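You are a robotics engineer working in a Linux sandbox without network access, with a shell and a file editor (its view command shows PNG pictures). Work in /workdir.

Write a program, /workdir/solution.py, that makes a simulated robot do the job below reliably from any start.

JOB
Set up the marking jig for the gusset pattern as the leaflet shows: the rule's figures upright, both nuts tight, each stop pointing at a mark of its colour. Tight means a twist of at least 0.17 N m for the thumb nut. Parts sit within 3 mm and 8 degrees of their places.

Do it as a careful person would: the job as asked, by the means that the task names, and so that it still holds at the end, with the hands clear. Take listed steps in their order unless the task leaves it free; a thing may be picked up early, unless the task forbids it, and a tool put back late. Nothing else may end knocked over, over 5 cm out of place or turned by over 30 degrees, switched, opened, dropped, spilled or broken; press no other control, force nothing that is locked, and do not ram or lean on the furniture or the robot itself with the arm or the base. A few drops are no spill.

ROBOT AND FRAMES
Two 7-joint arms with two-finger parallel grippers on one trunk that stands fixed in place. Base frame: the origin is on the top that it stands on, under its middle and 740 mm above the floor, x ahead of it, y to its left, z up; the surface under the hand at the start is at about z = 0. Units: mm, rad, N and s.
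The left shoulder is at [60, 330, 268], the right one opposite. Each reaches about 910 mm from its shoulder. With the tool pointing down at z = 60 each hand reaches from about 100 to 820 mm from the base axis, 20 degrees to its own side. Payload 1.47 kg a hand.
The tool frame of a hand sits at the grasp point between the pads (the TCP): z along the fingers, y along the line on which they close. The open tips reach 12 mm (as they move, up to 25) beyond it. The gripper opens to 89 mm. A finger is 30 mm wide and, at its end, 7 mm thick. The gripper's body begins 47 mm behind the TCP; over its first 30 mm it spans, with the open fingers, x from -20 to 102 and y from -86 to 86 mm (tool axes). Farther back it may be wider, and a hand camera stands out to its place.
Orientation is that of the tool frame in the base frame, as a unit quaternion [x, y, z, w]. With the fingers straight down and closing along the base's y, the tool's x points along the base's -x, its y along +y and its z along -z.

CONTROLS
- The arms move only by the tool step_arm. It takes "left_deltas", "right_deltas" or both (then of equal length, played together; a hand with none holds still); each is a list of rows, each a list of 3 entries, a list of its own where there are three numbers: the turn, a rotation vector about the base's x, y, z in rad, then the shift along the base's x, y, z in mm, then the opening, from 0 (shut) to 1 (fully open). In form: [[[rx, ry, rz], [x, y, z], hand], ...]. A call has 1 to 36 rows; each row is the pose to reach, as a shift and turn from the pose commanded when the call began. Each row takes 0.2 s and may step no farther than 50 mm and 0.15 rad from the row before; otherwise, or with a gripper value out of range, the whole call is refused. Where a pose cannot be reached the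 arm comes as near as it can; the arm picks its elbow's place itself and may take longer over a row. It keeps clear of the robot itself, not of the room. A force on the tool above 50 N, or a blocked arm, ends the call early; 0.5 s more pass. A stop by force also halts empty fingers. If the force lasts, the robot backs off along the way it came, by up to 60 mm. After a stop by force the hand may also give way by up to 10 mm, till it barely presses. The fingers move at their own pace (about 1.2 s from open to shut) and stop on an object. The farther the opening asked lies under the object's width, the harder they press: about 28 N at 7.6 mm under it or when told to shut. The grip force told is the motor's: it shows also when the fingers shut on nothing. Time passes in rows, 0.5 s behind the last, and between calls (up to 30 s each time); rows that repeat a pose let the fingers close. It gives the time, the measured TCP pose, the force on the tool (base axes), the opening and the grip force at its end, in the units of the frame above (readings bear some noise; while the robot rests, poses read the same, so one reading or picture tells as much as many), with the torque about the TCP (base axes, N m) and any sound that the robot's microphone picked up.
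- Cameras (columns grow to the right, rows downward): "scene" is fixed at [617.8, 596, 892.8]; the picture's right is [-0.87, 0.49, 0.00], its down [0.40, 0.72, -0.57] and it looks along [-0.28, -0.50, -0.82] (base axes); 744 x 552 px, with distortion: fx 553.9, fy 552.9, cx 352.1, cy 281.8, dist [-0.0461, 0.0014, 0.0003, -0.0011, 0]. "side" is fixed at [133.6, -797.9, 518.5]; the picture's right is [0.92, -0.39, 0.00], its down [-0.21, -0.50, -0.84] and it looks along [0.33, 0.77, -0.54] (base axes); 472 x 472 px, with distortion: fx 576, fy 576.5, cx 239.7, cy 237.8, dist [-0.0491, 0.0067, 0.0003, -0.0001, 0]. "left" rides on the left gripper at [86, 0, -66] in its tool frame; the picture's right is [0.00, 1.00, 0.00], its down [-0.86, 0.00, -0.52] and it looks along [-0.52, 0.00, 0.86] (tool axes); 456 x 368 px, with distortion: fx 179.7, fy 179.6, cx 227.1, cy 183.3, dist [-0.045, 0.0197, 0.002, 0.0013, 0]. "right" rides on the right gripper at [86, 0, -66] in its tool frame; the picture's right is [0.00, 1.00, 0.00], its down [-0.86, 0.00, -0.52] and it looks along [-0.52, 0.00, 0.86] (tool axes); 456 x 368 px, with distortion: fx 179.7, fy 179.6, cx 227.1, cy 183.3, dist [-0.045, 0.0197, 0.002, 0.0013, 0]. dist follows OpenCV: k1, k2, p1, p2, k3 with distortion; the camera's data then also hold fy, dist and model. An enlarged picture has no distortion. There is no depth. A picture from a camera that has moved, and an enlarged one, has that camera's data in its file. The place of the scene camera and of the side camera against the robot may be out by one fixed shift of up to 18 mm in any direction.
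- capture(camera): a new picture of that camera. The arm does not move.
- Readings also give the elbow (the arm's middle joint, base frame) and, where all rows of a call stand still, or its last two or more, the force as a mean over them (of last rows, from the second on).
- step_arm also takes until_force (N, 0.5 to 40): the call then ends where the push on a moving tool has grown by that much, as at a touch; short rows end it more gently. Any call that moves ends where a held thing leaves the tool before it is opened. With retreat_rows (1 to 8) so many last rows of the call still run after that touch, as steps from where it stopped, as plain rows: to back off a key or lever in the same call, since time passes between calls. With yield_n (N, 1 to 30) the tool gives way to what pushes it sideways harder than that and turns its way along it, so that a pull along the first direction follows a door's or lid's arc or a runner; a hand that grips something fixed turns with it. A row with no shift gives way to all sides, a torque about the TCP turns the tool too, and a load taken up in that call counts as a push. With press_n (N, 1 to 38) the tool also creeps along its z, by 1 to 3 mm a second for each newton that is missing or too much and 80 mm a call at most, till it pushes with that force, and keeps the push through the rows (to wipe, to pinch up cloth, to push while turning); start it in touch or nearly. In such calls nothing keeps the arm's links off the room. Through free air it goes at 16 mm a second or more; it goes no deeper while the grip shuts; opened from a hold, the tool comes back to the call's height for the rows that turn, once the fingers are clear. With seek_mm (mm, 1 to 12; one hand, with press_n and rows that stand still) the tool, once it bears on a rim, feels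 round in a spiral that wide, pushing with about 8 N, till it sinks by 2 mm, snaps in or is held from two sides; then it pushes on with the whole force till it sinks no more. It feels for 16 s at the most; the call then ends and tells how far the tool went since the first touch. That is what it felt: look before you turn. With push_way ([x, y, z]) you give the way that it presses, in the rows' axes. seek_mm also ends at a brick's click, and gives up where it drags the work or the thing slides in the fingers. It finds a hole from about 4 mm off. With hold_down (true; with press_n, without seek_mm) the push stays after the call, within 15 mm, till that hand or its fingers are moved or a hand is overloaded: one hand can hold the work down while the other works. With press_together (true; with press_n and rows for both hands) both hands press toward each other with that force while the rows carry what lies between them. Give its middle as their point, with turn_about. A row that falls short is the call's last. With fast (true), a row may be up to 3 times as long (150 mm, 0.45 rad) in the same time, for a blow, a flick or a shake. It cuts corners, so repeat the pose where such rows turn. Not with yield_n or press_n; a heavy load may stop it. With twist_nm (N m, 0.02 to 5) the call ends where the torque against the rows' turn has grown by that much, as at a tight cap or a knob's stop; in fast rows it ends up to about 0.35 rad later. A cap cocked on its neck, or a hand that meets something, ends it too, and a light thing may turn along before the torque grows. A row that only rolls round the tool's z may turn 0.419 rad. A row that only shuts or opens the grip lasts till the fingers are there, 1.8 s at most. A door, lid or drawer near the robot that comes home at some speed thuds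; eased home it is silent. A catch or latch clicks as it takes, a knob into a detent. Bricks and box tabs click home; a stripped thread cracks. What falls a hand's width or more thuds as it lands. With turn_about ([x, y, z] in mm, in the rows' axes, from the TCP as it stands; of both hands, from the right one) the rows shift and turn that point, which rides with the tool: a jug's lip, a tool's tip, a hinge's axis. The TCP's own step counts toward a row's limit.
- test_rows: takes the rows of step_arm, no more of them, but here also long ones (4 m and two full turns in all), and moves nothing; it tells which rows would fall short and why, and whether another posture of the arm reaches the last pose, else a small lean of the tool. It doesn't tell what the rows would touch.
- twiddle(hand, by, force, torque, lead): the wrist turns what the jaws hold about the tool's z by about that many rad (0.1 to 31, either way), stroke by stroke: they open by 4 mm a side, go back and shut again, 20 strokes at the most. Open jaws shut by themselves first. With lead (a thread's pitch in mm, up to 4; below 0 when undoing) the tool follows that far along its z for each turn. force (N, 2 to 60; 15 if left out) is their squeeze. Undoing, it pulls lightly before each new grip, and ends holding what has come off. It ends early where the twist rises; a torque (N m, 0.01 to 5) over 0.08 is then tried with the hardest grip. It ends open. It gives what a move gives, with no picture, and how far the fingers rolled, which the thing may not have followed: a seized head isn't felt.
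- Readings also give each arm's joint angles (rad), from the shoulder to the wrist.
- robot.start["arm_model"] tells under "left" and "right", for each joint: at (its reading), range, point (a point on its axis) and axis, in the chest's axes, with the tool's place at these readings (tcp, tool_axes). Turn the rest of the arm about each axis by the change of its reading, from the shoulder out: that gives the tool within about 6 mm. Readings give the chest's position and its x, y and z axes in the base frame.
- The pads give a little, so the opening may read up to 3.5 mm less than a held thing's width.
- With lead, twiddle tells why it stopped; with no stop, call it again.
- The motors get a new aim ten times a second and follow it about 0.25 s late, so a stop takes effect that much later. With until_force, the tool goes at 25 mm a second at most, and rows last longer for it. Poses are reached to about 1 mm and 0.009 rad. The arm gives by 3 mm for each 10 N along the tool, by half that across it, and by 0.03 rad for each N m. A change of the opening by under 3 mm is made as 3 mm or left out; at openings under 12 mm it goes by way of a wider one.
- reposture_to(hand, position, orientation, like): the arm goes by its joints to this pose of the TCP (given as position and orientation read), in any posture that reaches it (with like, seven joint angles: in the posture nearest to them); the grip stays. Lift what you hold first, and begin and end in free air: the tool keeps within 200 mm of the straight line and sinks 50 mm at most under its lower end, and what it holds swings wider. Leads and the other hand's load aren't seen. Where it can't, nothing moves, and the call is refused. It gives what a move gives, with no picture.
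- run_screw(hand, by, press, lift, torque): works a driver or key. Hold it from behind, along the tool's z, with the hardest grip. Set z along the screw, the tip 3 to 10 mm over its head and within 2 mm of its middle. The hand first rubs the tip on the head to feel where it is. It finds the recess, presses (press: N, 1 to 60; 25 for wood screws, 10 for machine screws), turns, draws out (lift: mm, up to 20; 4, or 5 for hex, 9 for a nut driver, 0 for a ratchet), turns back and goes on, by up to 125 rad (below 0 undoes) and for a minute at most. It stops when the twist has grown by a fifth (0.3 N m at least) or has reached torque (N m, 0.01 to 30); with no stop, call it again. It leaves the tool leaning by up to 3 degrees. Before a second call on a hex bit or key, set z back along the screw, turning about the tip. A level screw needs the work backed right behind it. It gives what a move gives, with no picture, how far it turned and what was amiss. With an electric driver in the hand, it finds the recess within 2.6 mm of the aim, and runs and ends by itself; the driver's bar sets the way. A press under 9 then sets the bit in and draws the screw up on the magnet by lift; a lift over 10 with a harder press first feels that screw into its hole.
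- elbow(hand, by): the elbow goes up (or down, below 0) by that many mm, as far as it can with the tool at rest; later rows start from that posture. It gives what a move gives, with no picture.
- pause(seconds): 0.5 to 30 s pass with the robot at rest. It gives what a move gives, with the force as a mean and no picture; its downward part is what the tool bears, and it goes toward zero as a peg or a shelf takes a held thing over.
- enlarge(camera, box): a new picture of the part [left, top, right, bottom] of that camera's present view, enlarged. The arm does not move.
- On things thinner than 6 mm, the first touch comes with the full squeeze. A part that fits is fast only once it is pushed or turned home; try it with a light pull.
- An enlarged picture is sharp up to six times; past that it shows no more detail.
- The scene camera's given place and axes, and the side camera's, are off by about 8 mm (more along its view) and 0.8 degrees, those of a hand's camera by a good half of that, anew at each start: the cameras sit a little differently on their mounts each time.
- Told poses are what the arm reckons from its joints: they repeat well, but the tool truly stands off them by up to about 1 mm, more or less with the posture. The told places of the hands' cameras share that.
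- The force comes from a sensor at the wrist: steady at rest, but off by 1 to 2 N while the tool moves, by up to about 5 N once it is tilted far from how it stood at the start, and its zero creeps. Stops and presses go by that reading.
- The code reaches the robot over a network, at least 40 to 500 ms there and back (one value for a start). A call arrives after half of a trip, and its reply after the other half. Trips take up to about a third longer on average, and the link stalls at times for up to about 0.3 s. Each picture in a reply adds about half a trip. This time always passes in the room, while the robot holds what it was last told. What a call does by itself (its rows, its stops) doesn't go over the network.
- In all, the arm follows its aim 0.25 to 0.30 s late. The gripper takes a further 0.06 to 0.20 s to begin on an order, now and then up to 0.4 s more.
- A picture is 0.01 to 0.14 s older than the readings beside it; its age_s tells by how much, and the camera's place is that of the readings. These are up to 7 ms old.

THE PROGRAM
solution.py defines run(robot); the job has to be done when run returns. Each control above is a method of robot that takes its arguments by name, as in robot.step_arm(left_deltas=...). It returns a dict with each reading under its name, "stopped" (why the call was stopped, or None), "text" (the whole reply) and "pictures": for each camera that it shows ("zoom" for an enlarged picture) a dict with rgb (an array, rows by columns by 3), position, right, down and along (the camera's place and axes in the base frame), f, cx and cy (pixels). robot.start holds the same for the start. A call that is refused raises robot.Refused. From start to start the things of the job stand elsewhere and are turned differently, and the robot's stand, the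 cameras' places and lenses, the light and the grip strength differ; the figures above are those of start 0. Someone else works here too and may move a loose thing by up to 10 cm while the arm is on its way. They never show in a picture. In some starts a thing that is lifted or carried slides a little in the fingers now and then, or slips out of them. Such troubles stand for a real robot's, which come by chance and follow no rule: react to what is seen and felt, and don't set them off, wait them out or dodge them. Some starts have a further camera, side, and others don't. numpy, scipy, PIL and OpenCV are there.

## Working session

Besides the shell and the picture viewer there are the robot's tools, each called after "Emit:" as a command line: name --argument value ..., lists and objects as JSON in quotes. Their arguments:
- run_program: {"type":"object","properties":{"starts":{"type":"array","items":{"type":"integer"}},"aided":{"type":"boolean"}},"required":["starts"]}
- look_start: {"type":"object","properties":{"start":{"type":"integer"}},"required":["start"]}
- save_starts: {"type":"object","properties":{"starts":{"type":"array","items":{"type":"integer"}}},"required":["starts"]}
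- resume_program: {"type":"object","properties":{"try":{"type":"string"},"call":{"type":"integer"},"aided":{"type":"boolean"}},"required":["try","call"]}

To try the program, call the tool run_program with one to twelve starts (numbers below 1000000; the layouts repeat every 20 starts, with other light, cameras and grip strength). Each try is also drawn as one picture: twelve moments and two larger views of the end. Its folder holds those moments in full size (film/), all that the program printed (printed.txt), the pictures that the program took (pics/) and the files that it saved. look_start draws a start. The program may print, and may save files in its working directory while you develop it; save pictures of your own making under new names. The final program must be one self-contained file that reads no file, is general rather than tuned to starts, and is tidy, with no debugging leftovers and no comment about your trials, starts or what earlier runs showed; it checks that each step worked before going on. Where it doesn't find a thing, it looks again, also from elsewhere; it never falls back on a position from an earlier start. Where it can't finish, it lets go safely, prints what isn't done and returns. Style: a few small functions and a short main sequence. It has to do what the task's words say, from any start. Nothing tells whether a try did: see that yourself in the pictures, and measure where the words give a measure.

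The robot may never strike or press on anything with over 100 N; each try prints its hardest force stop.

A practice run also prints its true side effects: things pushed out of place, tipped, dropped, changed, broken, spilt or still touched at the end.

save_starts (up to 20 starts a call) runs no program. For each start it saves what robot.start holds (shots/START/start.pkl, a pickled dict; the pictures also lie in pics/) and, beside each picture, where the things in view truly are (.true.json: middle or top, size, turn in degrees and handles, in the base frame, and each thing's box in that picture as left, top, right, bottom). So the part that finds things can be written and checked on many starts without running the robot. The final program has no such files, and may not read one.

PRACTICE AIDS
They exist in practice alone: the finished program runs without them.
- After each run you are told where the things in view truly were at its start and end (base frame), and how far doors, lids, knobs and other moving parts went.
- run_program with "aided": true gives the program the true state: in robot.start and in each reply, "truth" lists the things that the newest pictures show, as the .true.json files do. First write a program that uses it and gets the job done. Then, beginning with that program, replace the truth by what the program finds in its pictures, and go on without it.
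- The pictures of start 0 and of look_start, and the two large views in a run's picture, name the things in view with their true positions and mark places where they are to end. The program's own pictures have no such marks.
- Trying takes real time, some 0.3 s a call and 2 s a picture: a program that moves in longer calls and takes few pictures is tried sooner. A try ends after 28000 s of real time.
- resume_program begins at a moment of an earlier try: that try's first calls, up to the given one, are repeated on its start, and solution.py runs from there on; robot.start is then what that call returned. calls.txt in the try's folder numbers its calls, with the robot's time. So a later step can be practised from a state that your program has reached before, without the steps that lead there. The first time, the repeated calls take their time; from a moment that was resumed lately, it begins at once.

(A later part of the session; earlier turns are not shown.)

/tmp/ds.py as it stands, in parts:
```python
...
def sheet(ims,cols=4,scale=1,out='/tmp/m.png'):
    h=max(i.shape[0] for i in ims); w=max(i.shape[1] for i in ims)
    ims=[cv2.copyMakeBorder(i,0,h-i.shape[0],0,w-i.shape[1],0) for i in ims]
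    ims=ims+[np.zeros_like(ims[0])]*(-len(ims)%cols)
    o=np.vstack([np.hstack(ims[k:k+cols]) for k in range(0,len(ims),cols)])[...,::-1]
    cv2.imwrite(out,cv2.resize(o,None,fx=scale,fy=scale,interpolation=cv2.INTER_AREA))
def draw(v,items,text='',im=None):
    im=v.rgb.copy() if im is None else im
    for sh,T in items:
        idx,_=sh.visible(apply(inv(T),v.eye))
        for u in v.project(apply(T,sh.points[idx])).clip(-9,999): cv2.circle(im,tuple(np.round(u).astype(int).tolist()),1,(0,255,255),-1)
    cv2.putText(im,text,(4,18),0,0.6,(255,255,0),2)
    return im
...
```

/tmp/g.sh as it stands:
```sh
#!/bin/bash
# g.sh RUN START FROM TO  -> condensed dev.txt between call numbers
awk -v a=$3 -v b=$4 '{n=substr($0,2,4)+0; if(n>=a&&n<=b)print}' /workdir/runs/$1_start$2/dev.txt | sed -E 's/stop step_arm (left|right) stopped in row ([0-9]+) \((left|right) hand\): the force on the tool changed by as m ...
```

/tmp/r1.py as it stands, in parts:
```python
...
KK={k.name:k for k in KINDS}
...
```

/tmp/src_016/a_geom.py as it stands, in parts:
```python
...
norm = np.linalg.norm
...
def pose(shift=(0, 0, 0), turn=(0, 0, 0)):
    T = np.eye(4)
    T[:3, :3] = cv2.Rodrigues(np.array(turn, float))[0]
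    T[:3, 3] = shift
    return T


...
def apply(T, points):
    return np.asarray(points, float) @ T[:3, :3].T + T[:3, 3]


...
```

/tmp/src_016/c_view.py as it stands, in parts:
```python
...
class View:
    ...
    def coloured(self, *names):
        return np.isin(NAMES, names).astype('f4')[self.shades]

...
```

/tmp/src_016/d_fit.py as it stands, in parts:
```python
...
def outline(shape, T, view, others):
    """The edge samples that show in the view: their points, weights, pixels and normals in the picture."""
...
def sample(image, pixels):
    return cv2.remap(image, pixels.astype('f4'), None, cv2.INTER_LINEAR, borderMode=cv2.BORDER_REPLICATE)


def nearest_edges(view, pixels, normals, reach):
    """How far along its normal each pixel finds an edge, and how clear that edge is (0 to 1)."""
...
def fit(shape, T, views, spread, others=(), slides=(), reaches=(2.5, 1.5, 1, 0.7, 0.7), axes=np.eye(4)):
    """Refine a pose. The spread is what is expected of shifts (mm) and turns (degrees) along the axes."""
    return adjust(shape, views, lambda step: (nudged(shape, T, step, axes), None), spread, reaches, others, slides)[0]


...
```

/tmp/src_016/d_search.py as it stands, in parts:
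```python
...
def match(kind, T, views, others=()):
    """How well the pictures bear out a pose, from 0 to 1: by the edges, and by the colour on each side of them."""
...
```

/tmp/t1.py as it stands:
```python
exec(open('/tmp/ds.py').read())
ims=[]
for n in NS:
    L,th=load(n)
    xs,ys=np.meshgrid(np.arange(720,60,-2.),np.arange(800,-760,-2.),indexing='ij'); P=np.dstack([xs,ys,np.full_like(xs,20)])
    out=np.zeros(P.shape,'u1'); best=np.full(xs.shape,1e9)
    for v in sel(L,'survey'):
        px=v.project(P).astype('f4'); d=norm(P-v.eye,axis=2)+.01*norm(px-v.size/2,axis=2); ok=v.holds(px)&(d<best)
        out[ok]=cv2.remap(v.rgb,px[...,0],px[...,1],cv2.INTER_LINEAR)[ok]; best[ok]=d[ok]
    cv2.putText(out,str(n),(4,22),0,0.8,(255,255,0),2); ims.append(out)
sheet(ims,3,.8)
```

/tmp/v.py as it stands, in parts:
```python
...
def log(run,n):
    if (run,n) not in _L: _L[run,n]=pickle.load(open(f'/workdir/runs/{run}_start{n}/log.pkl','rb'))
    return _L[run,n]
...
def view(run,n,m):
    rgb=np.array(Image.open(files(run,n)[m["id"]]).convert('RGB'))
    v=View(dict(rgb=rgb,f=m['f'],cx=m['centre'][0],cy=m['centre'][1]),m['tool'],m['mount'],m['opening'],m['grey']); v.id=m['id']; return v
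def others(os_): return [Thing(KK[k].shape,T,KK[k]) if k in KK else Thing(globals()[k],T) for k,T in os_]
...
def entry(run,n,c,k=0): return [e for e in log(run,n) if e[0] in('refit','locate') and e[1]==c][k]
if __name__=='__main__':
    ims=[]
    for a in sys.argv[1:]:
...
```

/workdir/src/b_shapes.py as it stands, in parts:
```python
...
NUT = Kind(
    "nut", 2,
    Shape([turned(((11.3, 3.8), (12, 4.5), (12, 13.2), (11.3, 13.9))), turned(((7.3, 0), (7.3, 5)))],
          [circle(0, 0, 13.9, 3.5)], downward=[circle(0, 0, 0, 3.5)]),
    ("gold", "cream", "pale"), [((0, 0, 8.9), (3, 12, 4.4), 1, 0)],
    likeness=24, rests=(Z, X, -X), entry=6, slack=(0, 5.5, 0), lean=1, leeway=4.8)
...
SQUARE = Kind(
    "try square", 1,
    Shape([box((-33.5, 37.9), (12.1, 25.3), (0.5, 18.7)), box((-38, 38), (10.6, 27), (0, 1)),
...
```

View /tmp/m.png

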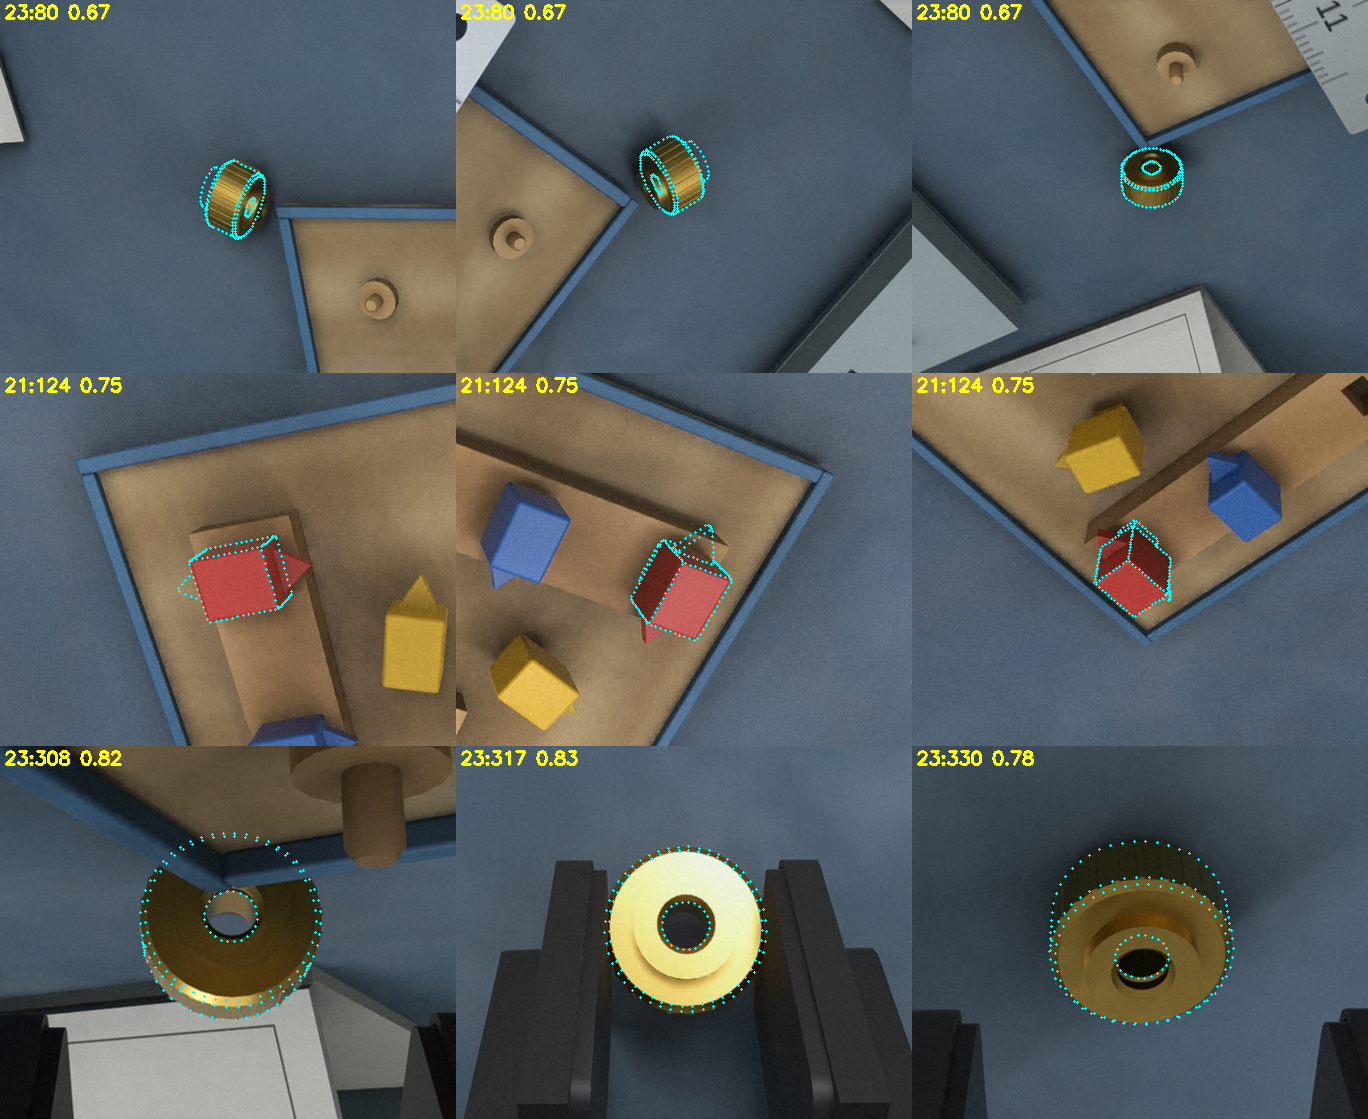

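```bash
cd /workdir; export OMP_NUM_THREADS=1 OPENBLAS_NUM_THREADS=1; cat > /tmp/tw.py <<'E'
import sys,time
args=sys.argv[1:]; sys.argv=['x']
exec(open('/tmp/v.py').read().split("if __name__=='__main__':\n    ims")[0])
def about(c,turn): return pose(c)@pose(turn=turn)@pose(-np.array(c,float))
q=np.pi/2
TW={'nut':[about((0,0,8.85),(2*q,0,0))],
 'fence':[about((0,0,9),(0,k*q,0)) for k in (1,2,3)],
 'try square':[about((2.2,18.7,9.6),(0,0,2*q))],
 'stop':[about((0,0,10),(0,0,j*2*q))@about((0,0,10),(k*q,0,0)) for j in (0,1) for k in range(4)][1:]}
for n in map(int,args):
    for e in log('023',n):
        if e[0] not in('refit','locate') or e[-1][0]<0.6: continue
        kind=KK[e[2]]; tw=TW.get('stop' if 'stop' in e[2] else e[2])
        if not tw: continue
        views=[view('023',n,m) for m in e[4]]; ot=others(e[5]); m,T=e[-1]
        inhand=e[0]=='refit' and e[7] is not None
        t=time.time()
        raw=[match(kind,T@W,views,ot) for W in tw]
        k=int(np.argmax(raw))
        T2=fit(kind.shape,T@tw[k],views,(1,1,1,2,2,2),ot,(),(1.5,1,0.7))
        m2=match(kind,T2,views,ot)
        print(n,e[1],e[0],e[2].replace(' ','_'),int(inhand),len(views),f"{m:.3f} {max(raw):.3f} {m2:.3f} {k} {apply(T2,kind.shape.corners)[:,2].min():.1f} {np.degrees(np.arccos(T[2,2].clip(-1,1))):.0f} {time.time()-t:.2f}",flush=True)
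E
(python /tmp/tw.py 21 23 25 26 28 29 > /tmp/tw1.txt &  python /tmp/tw.py 31 32 33 36 37 38 > /tmp/tw2.txt; wait); cat /tmp/tw1.txt /tmp/tw2.txt > /tmp/tw.txt; wc -l /tmp/tw.txt; awk '$9>$7-0.015' /tmp/tw.txt | awk '$5==0'
```

```text
1171 /tmp/tw.txt
21 124 locate red_stop 0 3 0.746 0.866 0.860 3 9.8 0 0.14
21 452 refit red_stop 0 1 0.743 0.961 0.959 3 9.1 0 0.06
21 454 refit red_stop 0 2 0.711 0.926 0.928 3 9.0 0 0.10
21 476 refit red_stop 0 1 0.743 0.934 0.947 3 8.1 1 0.06
21 800 refit red_stop 0 2 0.785 0.904 0.908 3 8.5 1 0.11
23 80 locate nut 0 3 0.672 0.683 0.685 0 0.5 90 0.09
23 306 refit nut 0 1 0.845 0.840 0.840 0 0.5 90 0.04
23 308 refit nut 0 2 0.819 0.812 0.812 0 -0.1 90 0.07
23 328 refit nut 0 1 0.771 0.773 0.771 0 3.0 2 0.03
23 330 refit nut 0 2 0.784 0.787 0.792 0 1.2 2 0.06
23 348 refit nut 0 1 0.753 0.726 0.748 0 31.3 2 0.03
23 420 refit nut 0 1 0.782 0.766 0.768 0 23.6 0 0.03
23 785 refit nut 0 1 0.778 0.768 0.771 0 23.4 0 0.03
23 948 refit nut 0 1 0.770 0.756 0.757 0 24.3 0 0.03
25 79 locate yellow_stop 0 3 0.608 0.596 0.596 3 -4.1 26 0.16
25 782 refit blue_stop 0 1 0.972 0.976 0.977 3 0.5 180 0.05
25 784 refit blue_stop 0 2 0.944 0.934 0.934 3 0.8 180 0.10
25 798 refit blue_stop 0 1 0.961 0.952 0.952 3 -9.0 90 0.05
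25 809 refit blue_stop 0 1 0.970 0.958 0.958 3 -8.3 90 0.04
26 125 locate red_stop 0 3 0.880 0.881 0.884 3 -8.7 90 0.14
28 124 locate try_square 0 3 0.818 0.805 0.803 0 4.6 0 0.09
28 512 refit red_stop 0 1 0.984 0.982 0.981 3 0.8 180 0.05
28 514 refit red_stop 0 2 0.967 0.962 0.961 3 0.8 180 0.10
28 527 refit red_stop 0 1 0.960 0.952 0.950 3 -9.0 90 0.06
28 532 refit red_stop 0 1 0.969 0.965 0.966 3 -8.5 90 0.05
28 534 refit red_stop 0 2 0.949 0.942 0.949 3 -8.6 90 0.10
28 549 refit red_stop 0 1 0.958 0.952 0.951 3 -9.1 90 0.05
28 554 refit red_stop 0 1 0.950 0.949 0.950 3 -8.4 90 0.05
28 713 refit try_square 0 1 0.831 0.860 0.847 0 5.1 0 0.03
31 124 locate try_square 0 3 0.804 0.799 0.804 0 5.0 0 0.09
31 221 locate nut 0 3 0.658 0.644 0.644 0 -2.3 48 0.09
33 124 locate red_stop 0 3 0.904 0.895 0.890 3 -1.4 90 0.16
36 535 refit red_stop 0 1 0.976 0.977 0.975 3 0.4 180 0.05
36 537 refit red_stop 0 2 0.961 0.956 0.955 3 0.7 180 0.10
36 555 refit red_stop 0 1 0.962 0.950 0.953 3 -8.9 90 0.05
36 566 refit red_stop 0 1 0.937 0.944 0.945 3 -8.9 90 0.04
```

```bash
cd /workdir; export OMP_NUM_THREADS=1 OPENBLAS_NUM_THREADS=1; cat > /tmp/hd.py <<'E'
import sys,time
args=sys.argv[1:]; sys.argv=['x']
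exec(open('/tmp/v.py').read().split("if __name__=='__main__':\n    ims")[0])
def about(c,turn): return pose(c)@pose(turn=turn)@pose(-np.array(c,float))
q=np.pi/2
E
cat /tmp/hd.py - > /tmp/t1.py <<'E'
W=about((0,0,8.85),(2*q,0,0))
ims=[]
for n,c,flip in ((23,330,1),(23,317,1),(23,342,1),(23,348,1),(23,295,0),(23,308,1)):
    e=entry('023',n,c); views=[view('023',n,m) for m in e[4]]; v=views[-1]; T=e[-1][1]
    if flip: T=fit(NUT.shape,T@W,views,(2,2,2,3,3,3),others(e[5]))
    ims+=[draw(v,[(NUT.shape,T)],f'{n}:{c} {match(NUT,T,views,others(e[5])):.2f}')]
sheet(ims,3,1.1)
E
python /tmp/t1.py; grep " nut " /tmp/tw.txt | awk '$6==3 || $12>20' | head -60
```

```text
21 79 locate nut 0 3 0.828 0.737 0.739 0 8.5 14 0.10
21 79 locate nut 0 3 0.806 0.734 0.733 0 8.3 15 0.10
21 212 locate nut 0 3 0.937 0.824 0.824 0 11.2 0 0.09
23 80 locate nut 0 3 0.874 0.775 0.775 0 16.6 0 0.10
23 80 locate nut 0 3 0.672 0.683 0.685 0 0.5 90 0.09
23 306 refit nut 0 1 0.845 0.840 0.840 0 0.5 90 0.04
23 308 refit nut 0 2 0.819 0.812 0.812 0 -0.1 90 0.07
25 79 locate nut 0 3 0.903 0.805 0.805 0 9.1 11 0.09
25 79 locate nut 0 3 0.864 0.760 0.760 0 9.9 0 0.09
26 80 locate nut 0 3 0.880 0.793 0.793 0 10.4 5 0.10
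26 80 locate nut 0 3 0.892 0.792 0.790 0 16.4 0 0.10
28 79 locate nut 0 3 0.865 0.772 0.769 0 11.0 0 0.09
28 79 locate nut 0 3 0.824 0.740 0.734 0 17.1 0 0.08
29 79 locate nut 0 3 0.897 0.794 0.788 0 9.8 0 0.08
29 79 locate nut 0 3 0.832 0.737 0.742 0 13.8 0 0.09
29 181 locate nut 0 3 0.696 0.681 0.680 0 9.1 137 0.09
29 269 refit nut 0 1 0.615 0.447 0.432 0 9.5 137 0.03
29 277 refit nut 1 1 0.621 0.743 0.763 0 30.8 88 0.03
29 277 refit nut 1 1 0.769 0.767 0.773 0 31.2 82 0.03
29 279 refit nut 1 1 0.790 0.791 0.794 0 10.6 90 0.03
29 281 refit nut 1 1 0.792 0.790 0.798 0 10.4 90 0.03
29 283 refit nut 1 1 0.795 0.785 0.784 0 11.8 88 0.03
29 300 locate nut 0 3 0.802 0.744 0.743 0 3.8 0 0.08
31 79 locate nut 0 3 0.896 0.799 0.801 0 16.3 0 0.09
31 79 locate nut 0 3 0.686 0.550 0.550 0 0.1 46 0.09
31 221 locate nut 0 3 0.658 0.644 0.644 0 -2.3 48 0.09
31 233 refit nut 0 1 0.656 0.636 0.624 0 -2.7 48 0.03
31 235 refit nut 0 2 0.627 0.609 0.608 0 -2.5 48 0.07
31 304 locate nut 0 3 0.693 0.560 0.591 0 -1.2 47 0.08
31 388 locate nut 0 3 0.717 0.568 0.570 0 -0.2 46 0.08
31 509 locate nut 0 3 0.701 0.588 0.593 0 -0.9 47 0.08
32 80 locate nut 0 3 0.904 0.798 0.800 0 10.8 0 0.09
32 80 locate nut 0 3 0.919 0.819 0.819 0 16.7 0 0.10
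32 267 locate nut 0 3 0.921 0.812 0.811 0 10.1 0 0.09
33 79 locate nut 0 3 0.898 0.799 0.799 0 16.4 0 0.09
33 79 locate nut 0 3 0.922 0.812 0.811 0 16.8 0 0.09
36 79 locate nut 0 3 0.848 0.760 0.755 0 10.7 0 0.10
36 79 locate nut 0 3 0.754 0.680 0.676 0 9.0 28 0.09
36 244 refit nut 0 1 0.826 0.742 0.743 0 9.2 28 0.03
36 246 refit nut 0 2 0.827 0.752 0.751 0 9.3 28 0.06
37 80 locate nut 0 3 0.904 0.794 0.795 0 10.6 0 0.09
37 80 locate nut 0 3 0.831 0.749 0.747 0 14.5 0 0.09
38 80 locate nut 0 3 0.844 0.762 0.762 0 10.2 14 0.09
38 80 locate nut 0 3 0.828 0.756 0.757 0 8.8 27 0.09
38 245 refit nut 0 1 0.879 0.809 0.811 0 9.1 27 0.03
38 247 refit nut 0 2 0.915 0.815 0.814 0 8.7 27 0.06
```

View /tmp/m.png

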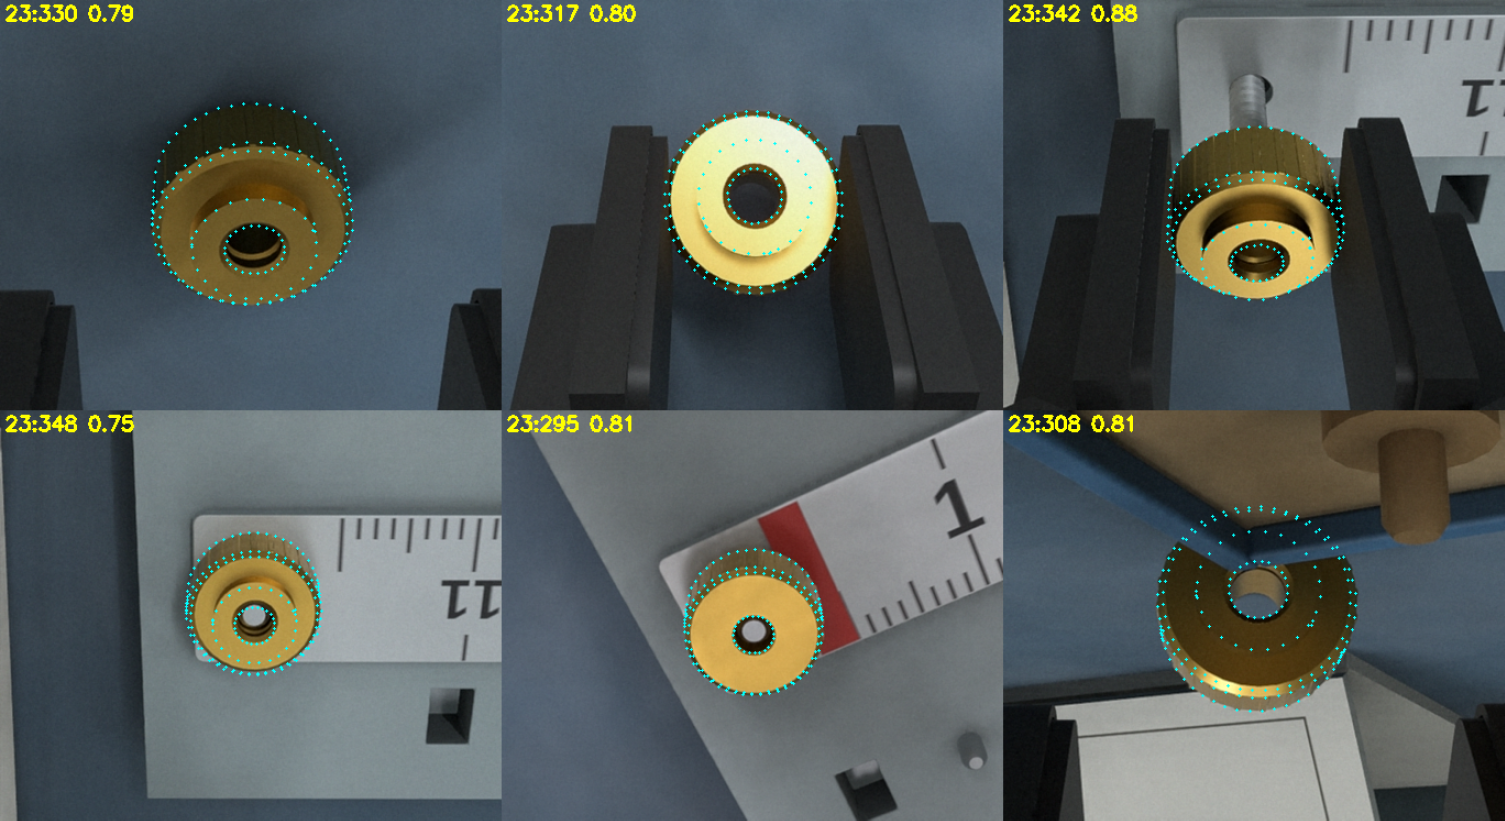

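```bash
cd /workdir; export OMP_NUM_THREADS=1 OPENBLAS_NUM_THREADS=1; cat /tmp/hd.py - > /tmp/tw.py <<'E'
TW={'nut':[about((0,0,8.85),(2*q,0,0))],
 'fence':[about((0,0,9),(0,k*q,0)) for k in (1,2,3)],
 'try square':[about((2.2,18.7,9.6),(0,0,2*q))],
 'stop':[about((0,0,10),(0,0,j*2*q))@about((0,0,10),(k*q,0,0)) for j in (0,1) for k in range(4)][1:]}
def support(kind,T,views,ot):
    total=0
    for view in views:
        points,_,pixels,normals=outline(kind.shape,T,view,ot)
        if len(points):
            scale=view.f/norm(apply(T,points).mean(0)-view.eye)
            own=sample(view.coloured(*kind.colours),np.array([pixels+normals*s*max(2,0.7*scale) for s in (1,-1)])).max(0)
            if kind is NUT: own=sample(view.coloured(*kind.colours,'wood','brown','dark'),np.array([pixels+normals*s*max(2,0.7*scale) for s in (1,-1)])).max(0)
            total+=(own*nearest_edges(view,pixels,normals,max(1.5,0.6*scale))[1]-0.25).sum()
    return total
for n in map(int,args):
    for e in log('023',n):
        if e[0] not in('refit','locate') or e[-1][0]<0.6: continue
        kind=KK[e[2]]; tw=TW.get('stop' if 'stop' in e[2] else e[2])
        if not tw: continue
        views=[view('023',n,m) for m in e[4]]; ot=others(e[5]); m,T=e[-1]
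        inhand=e[0]=='refit' and e[7] is not None
        s0=support(kind,T,views,ot)
        raw=[support(kind,T@W,views,ot)-s0 for W in tw]
        k=int(np.argmax(raw))
        T2=fit(kind.shape,T@tw[k],views,(1,1,1,2,2,2),ot,(),(1.5,1,0.7))
        print(n,e[1],e[0],e[2].replace(' ','_'),int(inhand),len(views),f"{m:.3f} {max(raw):.1f} {support(kind,T2,views,ot)-s0:.1f} {k} {apply(T2,kind.shape.corners)[:,2].min():.1f} {np.degrees(np.arccos(T[2,2].clip(-1,1))):.0f} {s0:.0f}",flush=True)
E
(python /tmp/tw.py 21 23 25 26 28 29 > /tmp/tw1.txt &  python /tmp/tw.py 31 32 33 36 37 38 > /tmp/tw2.txt; wait); cat /tmp/tw1.txt /tmp/tw2.txt > /tmp/tw.txt; echo; awk '$8>0||$9>1' /tmp/tw.txt | sort -k4,4 -s | head -120; echo; awk '$1==23 && $4=="nut"' /tmp/tw.txt
```

```text
21 639 refit blue_stop 1 1 0.874 -0.2 3.2 3 45.2 0 54
26 546 refit blue_stop 1 1 0.895 0.3 2.2 3 44.5 0 65
26 549 refit blue_stop 1 1 0.919 0.5 2.9 3 25.7 1 70
26 580 refit blue_stop 1 1 0.898 0.4 -2.7 3 25.7 1 63
28 658 refit blue_stop 1 1 0.879 0.4 0.5 3 44.2 1 48
28 661 refit blue_stop 1 1 0.893 -0.4 1.2 3 24.3 0 62
28 664 refit blue_stop 1 1 0.909 0.3 1.2 3 24.8 0 63
29 721 refit blue_stop 1 1 0.912 0.2 0.2 3 25.8 0 69
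29 724 refit blue_stop 1 1 0.920 -0.0 2.1 3 25.9 1 70
32 602 refit blue_stop 1 1 0.899 -0.5 1.8 3 41.8 1 63
32 605 refit blue_stop 1 1 0.910 0.6 5.0 3 25.3 1 65
33 760 refit blue_stop 1 1 0.795 1.4 18.3 3 34.7 2 36
33 762 refit blue_stop 1 1 0.912 1.9 -0.7 3 3.5 2 40
33 764 refit blue_stop 1 1 0.926 0.8 -5.3 3 5.7 1 32
33 766 refit blue_stop 1 1 0.957 0.9 0.7 3 5.6 0 27
33 873 refit blue_stop 1 1 0.819 0.5 0.8 3 36.9 90 49
33 875 refit blue_stop 1 1 0.805 0.6 1.6 3 4.9 91 56
36 701 refit blue_stop 1 1 0.895 1.6 -3.5 3 44.5 1 67
36 704 refit blue_stop 1 1 0.895 1.7 0.3 3 25.9 1 64
36 707 refit blue_stop 1 1 0.880 1.0 1.9 3 26.1 0 62
37 655 refit blue_stop 1 1 0.866 0.3 3.2 3 43.8 0 51
37 658 refit blue_stop 1 1 0.875 1.2 2.9 3 25.6 1 64
38 597 refit blue_stop 1 1 0.855 -0.3 1.4 3 45.3 1 59
38 600 refit blue_stop 1 1 0.866 1.4 2.0 3 25.1 0 60
38 438 refit fence 0 1 0.874 -34.4 2.3 1 19.5 1 97
23 80 locate nut 0 3 0.672 25.5 24.4 0 0.5 90 163
23 306 refit nut 0 1 0.845 9.6 10.1 0 0.5 90 71
23 308 refit nut 0 2 0.819 5.7 7.1 0 -0.1 90 143
23 315 refit nut 1 1 0.846 -0.6 4.5 0 35.7 0 78
23 317 refit nut 1 1 0.832 -1.1 2.8 0 15.0 0 79
23 328 refit nut 0 1 0.771 5.0 5.2 0 3.0 2 84
23 330 refit nut 0 2 0.784 17.0 22.1 0 1.2 2 151
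23 336 refit nut 1 1 0.866 11.1 11.4 0 64.5 0 69
23 339 refit nut 1 1 0.881 8.2 8.4 0 44.2 1 72
23 342 refit nut 1 1 0.884 9.6 10.3 0 44.6 0 72
23 348 refit nut 0 1 0.753 -10.2 2.2 0 31.3 2 71
23 948 refit nut 0 1 0.770 1.8 2.2 0 24.3 0 93
29 277 refit nut 1 1 0.621 17.8 17.0 0 30.8 88 37
29 277 refit nut 1 1 0.769 1.6 2.4 0 31.2 82 59
29 279 refit nut 1 1 0.790 4.3 5.1 0 10.6 90 64
29 281 refit nut 1 1 0.792 3.9 5.0 0 10.4 90 61
29 283 refit nut 1 1 0.795 3.2 3.2 0 11.8 88 60
31 235 refit nut 0 2 0.627 0.4 0.6 0 -2.5 48 83
31 241 refit nut 1 1 0.648 8.6 9.2 0 55.8 3 37
31 244 refit nut 1 1 0.634 5.4 6.4 0 43.7 2 34
31 244 refit nut 1 1 0.658 4.0 4.6 0 40.7 15 40
31 247 refit nut 1 1 0.669 4.6 4.0 0 45.0 1 39
31 247 refit nut 1 1 0.669 3.7 5.5 0 44.9 0 39
31 250 refit nut 1 1 0.670 2.0 2.6 0 45.2 0 43
21 124 locate red_stop 0 3 0.746 52.0 56.4 3 9.8 0 132
21 452 refit red_stop 0 1 0.743 20.9 21.5 3 9.1 0 53
21 454 refit red_stop 0 2 0.711 32.0 31.6 3 9.0 0 95
21 463 refit red_stop 1 1 0.914 -0.3 1.9 3 25.3 1 67
21 466 refit red_stop 1 1 0.930 -0.6 1.3 3 25.3 1 74
21 476 refit red_stop 0 1 0.743 19.6 23.8 3 8.1 1 51
21 518 refit red_stop 1 1 0.806 1.0 1.5 3 36.3 1 35
21 520 refit red_stop 1 1 0.605 1.2 2.3 3 5.0 1 26
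21 520 refit red_stop 1 1 0.604 1.0 5.8 3 5.7 1 18
21 522 refit red_stop 1 1 0.695 1.0 0.4 3 6.6 1 28
21 522 refit red_stop 1 1 0.607 1.0 3.2 3 6.7 2 23
21 524 refit red_stop 1 1 0.639 0.9 7.6 3 6.3 0 28
21 800 refit red_stop 0 2 0.785 27.7 30.4 3 8.5 1 85
25 461 refit red_stop 1 1 0.846 0.5 -2.8 3 35.7 1 49
25 463 refit red_stop 1 1 0.716 0.5 -1.9 3 6.4 0 29
25 465 refit red_stop 1 1 0.680 0.5 0.3 3 6.3 0 22
25 465 refit red_stop 1 1 0.667 0.5 -1.3 3 6.2 1 26
25 467 refit red_stop 1 1 0.681 0.5 5.9 3 5.6 1 14
25 467 refit red_stop 1 1 0.663 0.8 0.1 3 5.9 1 12
25 486 refit red_stop 1 1 0.857 0.1 2.3 3 42.9 1 47
26 432 refit red_stop 1 1 0.910 0.3 -2.4 3 42.4 1 70
26 435 refit red_stop 1 1 0.927 0.2 -0.3 3 26.4 1 70
26 463 refit red_stop 1 1 0.792 0.1 1.8 3 25.7 2 43
26 466 refit red_stop 1 1 0.786 0.9 2.7 3 27.3 1 41
26 469 refit red_stop 1 1 0.791 2.0 2.8 3 24.6 0 42
28 562 refit red_stop 1 1 0.785 -1.1 2.5 3 37.1 2 31
28 568 refit red_stop 1 1 0.840 1.8 3.4 3 5.7 0 34
29 531 refit red_stop 1 1 0.918 -0.4 1.6 3 43.6 0 71
29 534 refit red_stop 1 1 0.914 -0.3 3.0 3 26.2 1 70
29 537 refit red_stop 1 1 0.919 -0.0 1.6 3 25.3 1 73
29 600 refit red_stop 1 1 0.801 -0.0 2.0 3 35.1 1 40
32 522 refit red_stop 1 1 0.795 0.2 0.4 3 26.6 0 49
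33 469 refit red_stop 1 1 0.842 -1.2 6.5 3 42.9 1 49
33 472 refit red_stop 1 1 0.860 0.4 1.3 3 25.6 1 62
33 499 refit red_stop 1 1 0.812 -0.2 1.9 3 34.9 0 42
33 519 refit red_stop 1 1 0.863 1.8 1.0 3 44.4 1 63
33 522 refit red_stop 1 1 0.869 1.9 1.8 3 25.7 0 54
36 447 refit red_stop 1 1 0.829 -0.8 8.9 3 45.5 1 43
36 450 refit red_stop 1 1 0.858 -1.4 4.0 3 25.9 1 53
36 453 refit red_stop 1 1 0.878 -1.4 4.0 3 25.2 0 55
36 474 refit red_stop 1 1 0.680 0.1 2.9 5 -8.0 169 25
36 476 refit red_stop 1 1 0.681 -0.2 2.1 5 -7.0 169 28
36 583 refit red_stop 1 1 0.797 -1.5 2.2 3 24.6 2 38
37 530 refit red_stop 1 1 0.823 -0.4 9.7 3 43.9 1 50
37 533 refit red_stop 1 1 0.843 0.2 2.2 3 25.7 1 56
38 526 refit red_stop 1 1 0.811 0.2 1.0 3 43.4 0 51
38 529 refit red_stop 1 1 0.801 0.6 0.2 3 25.8 1 48
38 532 refit red_stop 1 1 0.805 0.5 0.4 3 25.3 0 47
31 124 locate try_square 0 3 0.804 -3.0 1.2 0 5.0 0 223
21 581 refit yellow_stop 1 1 0.908 0.6 11.2 3 24.8 0 61
21 584 refit yellow_stop 1 1 0.921 0.3 0.4 3 25.5 1 71
25 539 refit yellow_stop 1 1 0.700 1.1 4.8 3 41.4 1 21
26 496 refit yellow_stop 1 1 0.860 0.5 0.4 3 45.4 0 56
26 520 refit yellow_stop 1 1 0.877 0.3 0.2 3 44.0 1 63
26 523 refit yellow_stop 1 1 0.906 0.9 1.0 3 25.5 1 67
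26 526 refit yellow_stop 1 1 0.898 0.4 -0.2 3 26.1 0 65
28 613 refit yellow_stop 1 1 0.923 -0.7 1.2 3 43.5 1 65
28 616 refit yellow_stop 1 1 0.921 -0.2 1.4 3 25.5 1 67
28 635 refit yellow_stop 1 1 0.895 0.4 3.6 3 45.9 1 59
28 638 refit yellow_stop 1 1 0.916 -0.0 1.4 3 24.9 1 63
29 654 refit yellow_stop 1 1 0.896 -0.4 7.8 3 42.3 1 50
29 689 refit yellow_stop 1 1 0.887 0.3 9.6 3 25.9 1 59
33 551 refit yellow_stop 1 1 0.928 -1.1 3.4 3 25.7 1 58
36 634 refit yellow_stop 1 1 0.834 0.2 -10.6 3 43.8 1 64
36 637 refit yellow_stop 1 1 0.840 0.4 1.1 3 25.2 1 54
37 608 refit yellow_stop 1 1 0.791 0.0 3.3 3 35.9 0 41
37 614 refit yellow_stop 1 1 0.618 -0.1 4.4 3 6.5 0 3
38 555 refit yellow_stop 1 1 0.838 -2.8 3.2 3 26.3 2 47

23 80 locate nut 0 3 0.874 -57.4 -56.4 0 16.6 0 253
23 80 locate nut 0 3 0.672 25.5 24.4 0 0.5 90 163
23 171 refit nut 0 1 0.919 -19.6 -19.2 0 16.9 0 95
23 173 refit nut 0 2 0.941 -42.4 -40.1 0 16.7 0 192
23 179 refit nut 1 1 0.900 -19.2 -19.2 0 34.2 0 83
23 181 refit nut 1 1 0.907 -20.2 -20.7 0 15.4 0 84
23 183 refit nut 1 1 0.906 -18.7 -18.8 0 15.6 0 84
23 189 refit nut 0 1 0.796 -20.4 -20.5 0 3.5 2 100
23 213 refit nut 0 1 0.765 -18.2 -18.0 0 3.6 2 90
23 215 refit nut 0 2 0.813 -42.0 -38.4 0 4.9 2 179
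23 221 refit nut 1 1 0.909 -18.4 -17.9 0 63.1 0 86
23 224 refit nut 1 1 0.924 -19.0 -19.2 0 45.3 0 87
23 231 refit nut 0 1 0.804 -20.4 -20.1 0 33.4 2 88
23 295 refit nut 0 1 0.810 -19.3 -18.8 0 28.7 0 96
23 306 refit nut 0 1 0.845 9.6 10.1 0 0.5 90 71
23 308 refit nut 0 2 0.819 5.7 7.1 0 -0.1 90 143
23 315 refit nut 1 1 0.846 -0.6 4.5 0 35.7 0 78
23 317 refit nut 1 1 0.832 -1.1 2.8 0 15.0 0 79
23 323 refit nut 0 1 0.736 -6.5 0.4 0 3.1 2 85
23 328 refit nut 0 1 0.771 5.0 5.2 0 3.0 2 84
23 330 refit nut 0 2 0.784 17.0 22.1 0 1.2 2 151
23 336 refit nut 1 1 0.866 11.1 11.4 0 64.5 0 69
23 339 refit nut 1 1 0.881 8.2 8.4 0 44.2 1 72
23 342 refit nut 1 1 0.884 9.6 10.3 0 44.6 0 72
23 348 refit nut 0 1 0.753 -10.2 2.2 0 31.3 2 71
23 420 refit nut 0 1 0.782 -0.5 0.4 0 23.6 0 95
23 583 refit nut 0 1 0.789 -0.7 -0.7 0 24.2 0 96
23 785 refit nut 0 1 0.778 -0.8 0.9 0 23.4 0 94
23 948 refit nut 0 1 0.770 1.8 2.2 0 24.3 0 93
```

```bash
cd /workdir; for n in 21 23 25 26 28 29 31 32 33 36 37 38; do echo -n "$n: "; grep "stroke" runs/023_start$n/dev.txt | awk '{for(i=1;i<=NF;i++) if($i=="stroke"){ if($(i+1)=="0.7") printf "| %s  ", $(i+2); else printf "%s", substr($(i+2),1,1)}}' | cut -c1-150; echo; done; grep -h "stop twiddle" runs/023_start*/dev.txt | cut -c14-100 | sed -E 's/\[.*//' | sort | uniq -c; /tmp/g.sh 023 31 560 1000 170 | grep -v locate | head -60
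```

```text
21: FFFFFFFFFFFFFFFT| True  FFFFFFFFFFFFFFFT| False  

23: FFFFFFFFFFFFFFT| False  FFFFFFFFFFFFFFFFFFF| False  FFFFFFFFFFFFFFFFFFF| False  FFFFFFFFFFFFFFFFFFF| False  FFFFFFFFFFFFFFFFFFF| False  

25: FFFFFFFFFFFFFFFT| False  FFFFFFFFFFFFFFFT| False  

26: FFFFFFFFFFFFFFT| True  FFFFFFFFFFFFFFFT| False  

28: FFFFFFFFFFFFFFT| False  FFFFFFFFFFFFFFT| False  

29: FFFFFFFFFFFFFFT| False  FFFFFFFFFFFFFFT| False  

31: 
32: FFFFFFFFFFFFFFFFT| False  FFFFFFFFFFFFFFFFFFFFFFFFT| False  

33: FFFFFFFFFFFFFFFT| False  FFFFFFFFFFFFFFFT| True  

36: FFFFFFFFFFFFFFFT| False  FFFFFFFFFFFFFFT| True  

37: FFFFFFFFFFFFFFFT| True  FFFFFFFFFFFFFFFT| False  

38: FFFFFFFFFFFFFFT| False  FFFFFFFFFFFFFFFT| False  

     24     stop twiddle left the twist at the wrist rose to the torque asked for 
      2     stop twiddle right the twist at the wrist rose to the torque asked for 
```

```bash
cd /workdir; /tmp/g.sh 023 31 130 600 175 | grep -v "locate [^n]" | grep -v "jig d" | head -70; cat /tmp/head.py; cat runs/023_start31/printed.txt
```

```text
[130 232] elbow left q[-0.3 -0.5 -0.5 2.3 -0.2 1.3 0.2] [-33.9 324.2 549.9]
[132 232] LEG rule left from [334.5 426. 20.3] yaw-13.1 up0.0 w30.0/41 gc0.0 lean0>0 str 0.7 0.6 tight 0.3 0.8 SEAT [252.7 106.3 20. ] yaw41.3 up0.0 0.2s
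[135 237] see rule m0.89 d[-0. 0. -0.2] a0.1 [334.4 426. 20.1] yaw-13.2 up0.0 | err [0.4 1. -1.4] tyaw -13.0 tt 0
[137 242] see rule m0.88 d[0.2 -0.3 -0.1] a0.1 [334.6 425.8 20. ] yaw-13.1 up0.1 | err [0.6 0.8 -1.5] tyaw -13.0 tt 0
[139 248] grip 27.5 -> 29.9 18.2N F[-0.1 -0.3 0.8] at [334.6 425.8 38.5] q[0.1 -0.2 -0.5 2.9 -0.2 0.4 -0.4]
[143 255] see rule m0.82 d[0.4 -0.2 -2. ] a0.2 [252.4 105.8 58. ] yaw41.4 up0.2 | err [0.4 -0.2 -0.5] tyaw 42.0 tt 0
[145 257] see rule m0.83 d[0.1 -0.1 0.1] a0.1 [252.9 106. 40.6] yaw41.5 up0.2 | err [0.9 -0. -0.9] tyaw 42.0 tt 0
[147 259] see rule m0.83 d[-0. 0. 0.] a0.0 [252.8 105.8 40.5] yaw41.0 up0.4 | err [0.8 -0.2 -0. ] tyaw 41.0 tt 0
[149 261] see rule m0.83 d[0. -0. 0.] a0.0 [251.7 105.8 41.1] yaw41.0 up0.2 | err [0.7 -0.2 -0.4] tyaw 41.0 tt 0
[151 266] touch r13 [251.6, 105.1, 45.4] [-0.5, 0.7, 0.6] 
[152 267] feel short 6.8 at [251.8 105. 45.4] F[-0.1 0.4 -0.4]
[153 269] grip 41.0 -> 41.0 0.0N F[0. 0.3 -0.1] at [251.8 105. 45.4] q[0.2 -0.2 0.7 2.9 0.3 0.5 1.4]
[156 272] see rule m0.87 d[-0.2 0.2 -0.1] a0.2 [252.1 105.7 19.6] yaw41.1 up0.4 | err [0.1 -0.3 -0.9] tyaw 41.0 tt 0
[156 272] PLACED rule off 0.5
[158 272] LEG nut left from [389.5 351.7 12.6] yaw-87.3 up0.0 w24.0/35 gc-0.0 lean0>0 str 0.2 0.0 tight 0.3 0.0 SEAT [125.7 -5. 28.1] yaw-168.9 up0.2 0.8s
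[161 279] see nut m0.94 d[-0. -0.5 0.5] a0.0 [389.5 351.2 13.1] yaw-87.4 up0.0 | err [0.5 0.2 0.1] tyaw -103.0 tt 0
[163 283] see nut m0.95 d[0.1 0.1 0.2] a0.1 [389.6 351.3 13.3] yaw-87.4 up0.1 | err [0.6 0.3 0.3] tyaw -103.0 tt 0
[165 290] grip 16.0 -> 23.8 21.5N F[-0.1 0.1 0.1] at [389.6 351.3 41.1] q[-0.3 -0.1 0.3 2.8 0. 0.4 1.5]
[168 294] stop step_arm left stopped in row 6 (left hand): the held thing left the tool; the commanded pose is now the measured one [296.8, 226.9, 86.0] [-0.4, 0.0, 0.0] 
[169 296] PLAY failed left [288.3 52.9] q[0.09 -0.52 0.39 2.95 0.28 0.7 1.33]
[169 296] TROUBLE in go the left hand was stopped on its way
[170 297] grip 35.0 -> 35.3 0.0N F[-0.2 0.2 -0.1] at [296.8 226.9 85.9] q[0.1 -0.5 0.4 3. 0.3 0.7 1.3]
[184 322] locate nut at [297. 227. 32.] m0.57 [302.8 216.5 7. ] yaw131.7 up72.1 3.1s 
[197 351] elbow right q[-0.3 -0.5 -0.5 2.3 -0.2 1.3 0.2] [-36.1 -324.2 549.8]
[209 370] elbow left q[-0.3 -0.5 -0.5 2.3 -0.2 1.3 0.2] [-36. 325.2 550.2]
[221 388] locate nut at [352. 301. 20.] m0.66 [359.4 303.5 3.6] yaw27.9 up48.1 3.6s | err [1.8 1.1 1.2] tyaw -112.0 tt 0
[221 388] searched; missing [] leaflet [522. 70. 0.] yaw0.5 up0.0 trays ['[339.1 444.2 -0. ] yaw-13.4 up0.0', '[3.448e+02 -2.782e+02 -1.000e-01] yaw-5.2 up0.0']
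[227 404] elbow right q[-0.3 -0.5 -0.5 2.3 -0.2 1.3 0.2] [-36. -323. 550.1]
[229 404] LEG nut right from [359.4 303.5 3.6] yaw27.9 up48.1 w24.0/35 gc0.3 lean48>0 str 0.3 0.2 tight 0.3 0.0 SEAT [125.7 -5. 28.1] yaw176.1 up0.2 1.0s
[233 416] see nut m0.66 d[-0.4 -0. -0.3] a0.2 [359. 303.5 3.3] yaw28.0 up48.1 | err [1.4 1.1 1. ] tyaw -112.0 tt 0
[235 420] see nut m0.63 d[-0.8 0. 0.2] a2.9 [358.2 303.5 3.5] yaw30.9 up48.1 | err [0.8 0.9 1.1] tyaw -112.0 tt 0
[237 427] grip 16.0 -> 23.8 26.9N F[0.2 0.1 0.3] at [346.4 296.5 32. ] q[1.1 0.8 0.2 1.7 -1.7 0.6 -1. ]
[241 438] see nut m0.58 d[-1.8 0.1 -0.7] a0.1 [123.5 -4.4 57.9] yaw176.4 up0.1 | err [-2.5 0.6 -0.2] tyaw 45.0 tt 48
[241 438] see nut m0.65 d[0.2 -0. -6. ] a3.1 [125.5 -4.4 52.6] yaw176.4 up3.3 | err [-0.9 0.6 -5.4] tyaw 45.0 tt 48
[244 441] see nut m0.63 d[0.3 -0.1 -0.1] a2.0 [125.9 -4.2 40.3] yaw175.9 up2.3 | err [-0.4 0.8 -5.7] tyaw 43.0 tt 45
[244 441] see nut m0.66 d[0.2 -0.1 -0.7] a14.2 [125.8 -4.2 39.8] yaw176.0 up14.5 | err [-2. 0.9 -6.5] tyaw 43.0 tt 45
[247 443] see nut m0.67 d[-0.1 0. 0. ] a0.0 [125. -3. 41.2] yaw175.8 up0.5 | err [-4. 1. -5.8] tyaw 37.0 tt 31
[247 443] see nut m0.67 d[-0.2 0. -0.1] a0.2 [124.9 -3. 41.1] yaw175.8 up0.5 | err [-4.1 1. -5.9] tyaw 37.0 tt 31
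[250 446] see nut m0.67 d[1.4 -0.2 0.7] a0.1 [126.8 -4. 41.6] yaw175.9 up0.1 | err [-2.2 1. -4.5] tyaw 37.0 tt 31
[250 446] see nut m0.66 d[-7. 0.6 0.3] a1.6 [118.4 -3.3 41.2] yaw175.9 up1.6 | err [-10.4 1.7 -4.9] tyaw 37.0 tt 31
[253 450] touch r8 [122.7, -3.8, 70.4] [-0.3, -0.5, 0.5] 
[254 452] feel short 5.6 at [122.7 -3.8 70.4] F[-0.3 -0.4 0.4]
[255 453] touch r3 [122.7, -3.9, 70.4] [-0.2, -0.7, 0.6] 
[256 454] feel short 5.5 at [122.7 -3.8 70.4] F[-0.4 -0.7 0.5]
[257 456] touch r4 [122.7, -3.8, 70.4] [0.1, -0.9, 0.6] 
[258 457] feel short 5.5 at [122.7 -3.8 70.4] F[-0.1 -0.6 0.4]
[259 462] stop step_arm right stopped in row 1 (right hand): it sank and bears again, or is held from two sides; the commanded pose is now t [118.2, -3.7, 62.3] [-0.2, 0.1, 0.
[261 465] SEEK [118.2 -3.8 62.3] F[-0.2 -0.3 0. ]
[262 466] grip 35.0 -> 34.9 0.0N F[-0.1 -0.3 -0.1] at [118.2 -3.8 62.3] q[1. -0.1 0.3 2.7 0.5 0.7 0.9]
[265 470] see nut m0.67 d[-0.2 -0.2 0.1] a0.2 [124.9 -3.8 29.3] yaw176.0 up0.1 | err [1.9 0.2 -0.8] tyaw 34.0 tt 26
[265 470] PLACED nut off 0.3
[265 470] TROUBLE in plan_strokes no hand has room to turn the nut
[277 487] elbow left q[-0.3 -0.5 -0.4 2.3 -0.2 1.3 0.2] [-32.9 322.9 550.9]
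[283 491] RESURVEY [2.692e+02 9.020e+01 2.000e-01] yaw41.3 up0.1 ['[3.418e+02 4.422e+02 -2.000e-01] yaw-12.5 up0.0', '[346. -276.8 -0.6] yaw-5.4 up0.1']
[304 516] locate nut at [484. 306. 20.] m0.69 [476.7 307.9 4.5] yaw148.2 up47.1 2.7s 
[310 541] elbow right q[-0.3 -0.5 -0.5 2.3 -0.2 1.3 0.2] [-38.1 -325.1 549. ]
[349 566] searched; missing [] leaflet [522. 70. 0.] yaw0.5 up0.0 trays ['[3.394e+02 4.440e+02 -2.000e-01] yaw-13.2 up0.0', '[344.8 -278. -0.7] yaw-5.2 up0.1']
[349 566] PLACED nut off 0.0
[349 566] TROUBLE in plan_strokes no hand has room to turn the nut
[361 606] elbow left q[-0.3 -0.5 -0.5 2.3 -0.2 1.3 0.2] [-37. 324.9 548.9]
[367 612] RESURVEY [2.672e+02 8.760e+01 2.000e-01] yaw41.2 up0.1 ['[340.2 442.7 -0. ] yaw-13.3 up0.0', '[345.4 -276.7 -0.7] yaw-5.2 up0.1']
[388 635] locate nut at [481. 307. 20.] m0.72 [476.7 308.3 5.2] yaw165.2 up46.3 3.1s 
[394 662] elbow right q[-0.3 -0.5 -0.5 2.3 -0.2 1.3 0.2] [-36. -325.1 550. ]
[443 729] elbow left q[-0.3 -0.5 -0.5 2.3 -0.2 1.3 0.2] [-35.1 324.1 550. ]
[455 753] elbow right q[-0.3 -0.5 -0.5 2.3 -0.2 1.3 0.2] [-35. -324.1 549.8]
[470 770] searched; missing [] leaflet [522. 70. 0.] yaw0.5 up0.0 trays ['[339.1 444.1 -0. ] yaw-13.3 up0.0', '[344.9 -277.8 -0.8] yaw-5.2 up0.1']
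[470 770] PLACED nut off 0.0
[470 770] TROUBLE in plan_strokes no hand has room to turn the nut
[482 794] elbow left q[-0.3 -0.5 -0.5 2.3 -0.2 1.3 0.2] [-35.1 323.8 550.2]
[488 798] RESURVEY [2.674e+02 9.050e+01 -2.000e-01] yaw41.3 up0.0 ['[340.3 445.9 -0. ] yaw-13.8 up0.0', '[344.8 -279.2 -0.9] yaw-5.2 up0.1']
# experiment harness: resume with the bench restored from a run's log
import os, pickle
exec("".join(open('/workdir/src/'+f).read() for f in sorted(os.listdir('/workdir/src')) if f.endswith('.py')))
_full_run=run
KK={k.name:k for k in KINDS}
def restore(robot,run_,n,call):
    import json
    LOG=pickle.load(open(f'/workdir/runs/{run_}_start{n}/log.pkl','rb'))
    s0=[e for e in LOG if e[0]=='start']
    s0=s0[0][1] if s0 else pickle.load(open(f'/workdir/shots/{n%20}/start.pkl','rb'))
    spy=_Spy(robot); now=dict(robot.start); spy.start=s0; _S['n']=call
    b=Bench(spy); st=[e for e in LOG if e[0]=='state' and e[1]<=call][-1]; s=st[2]; b.top=st[3]
    b.jig=Thing(JIG,s[2][1]); b.leaflet=Thing(LEAFLET,s[3][1]); b.trays=[Thing(LEFT_TRAY,s[4][1]),Thing(RIGHT_TRAY,s[5][1])]
    b.parts=[Thing(KK[k].shape,T,KK[k],pl) for k,T,pl in s[6:]]
    vs=[m for e in LOG if e[0]=='locate' for m in e[4]]
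    for arm in b.arms:
        m=max(vs,key=lambda m:m['tool'][1,3]*arm.outward); arm.mount,arm.grey=m['mount'],m['grey']
        arm.settle(); arm.asked=min(arm.opening,OPEN); arm.parked=abs(arm.pose[1,3])>590 and arm.pose[2,3]>270
    return b
def true(name): return [(t['centre'],t['yaw'],t.get('tilt')) for t in _S['truth'] if name in t['name']]
def run(robot):
    try: experiment(robot)
    except Exception: _say(_tb.format_exc()); raise
    finally: _pk.dump(_LOG, open("log.pkl", "wb"))
Trying again: the left hand was stopped on its way.
Looking again: no hand has room to turn the nut.
Looking again: no hand has room to turn the nut.
Looking again: no hand has room to turn the nut.
Not done: no hand has room to turn the nut. Still to be fitted: pattern, pencil, fence, try square, weight, red stop, yellow stop, blue stop, nut.
```

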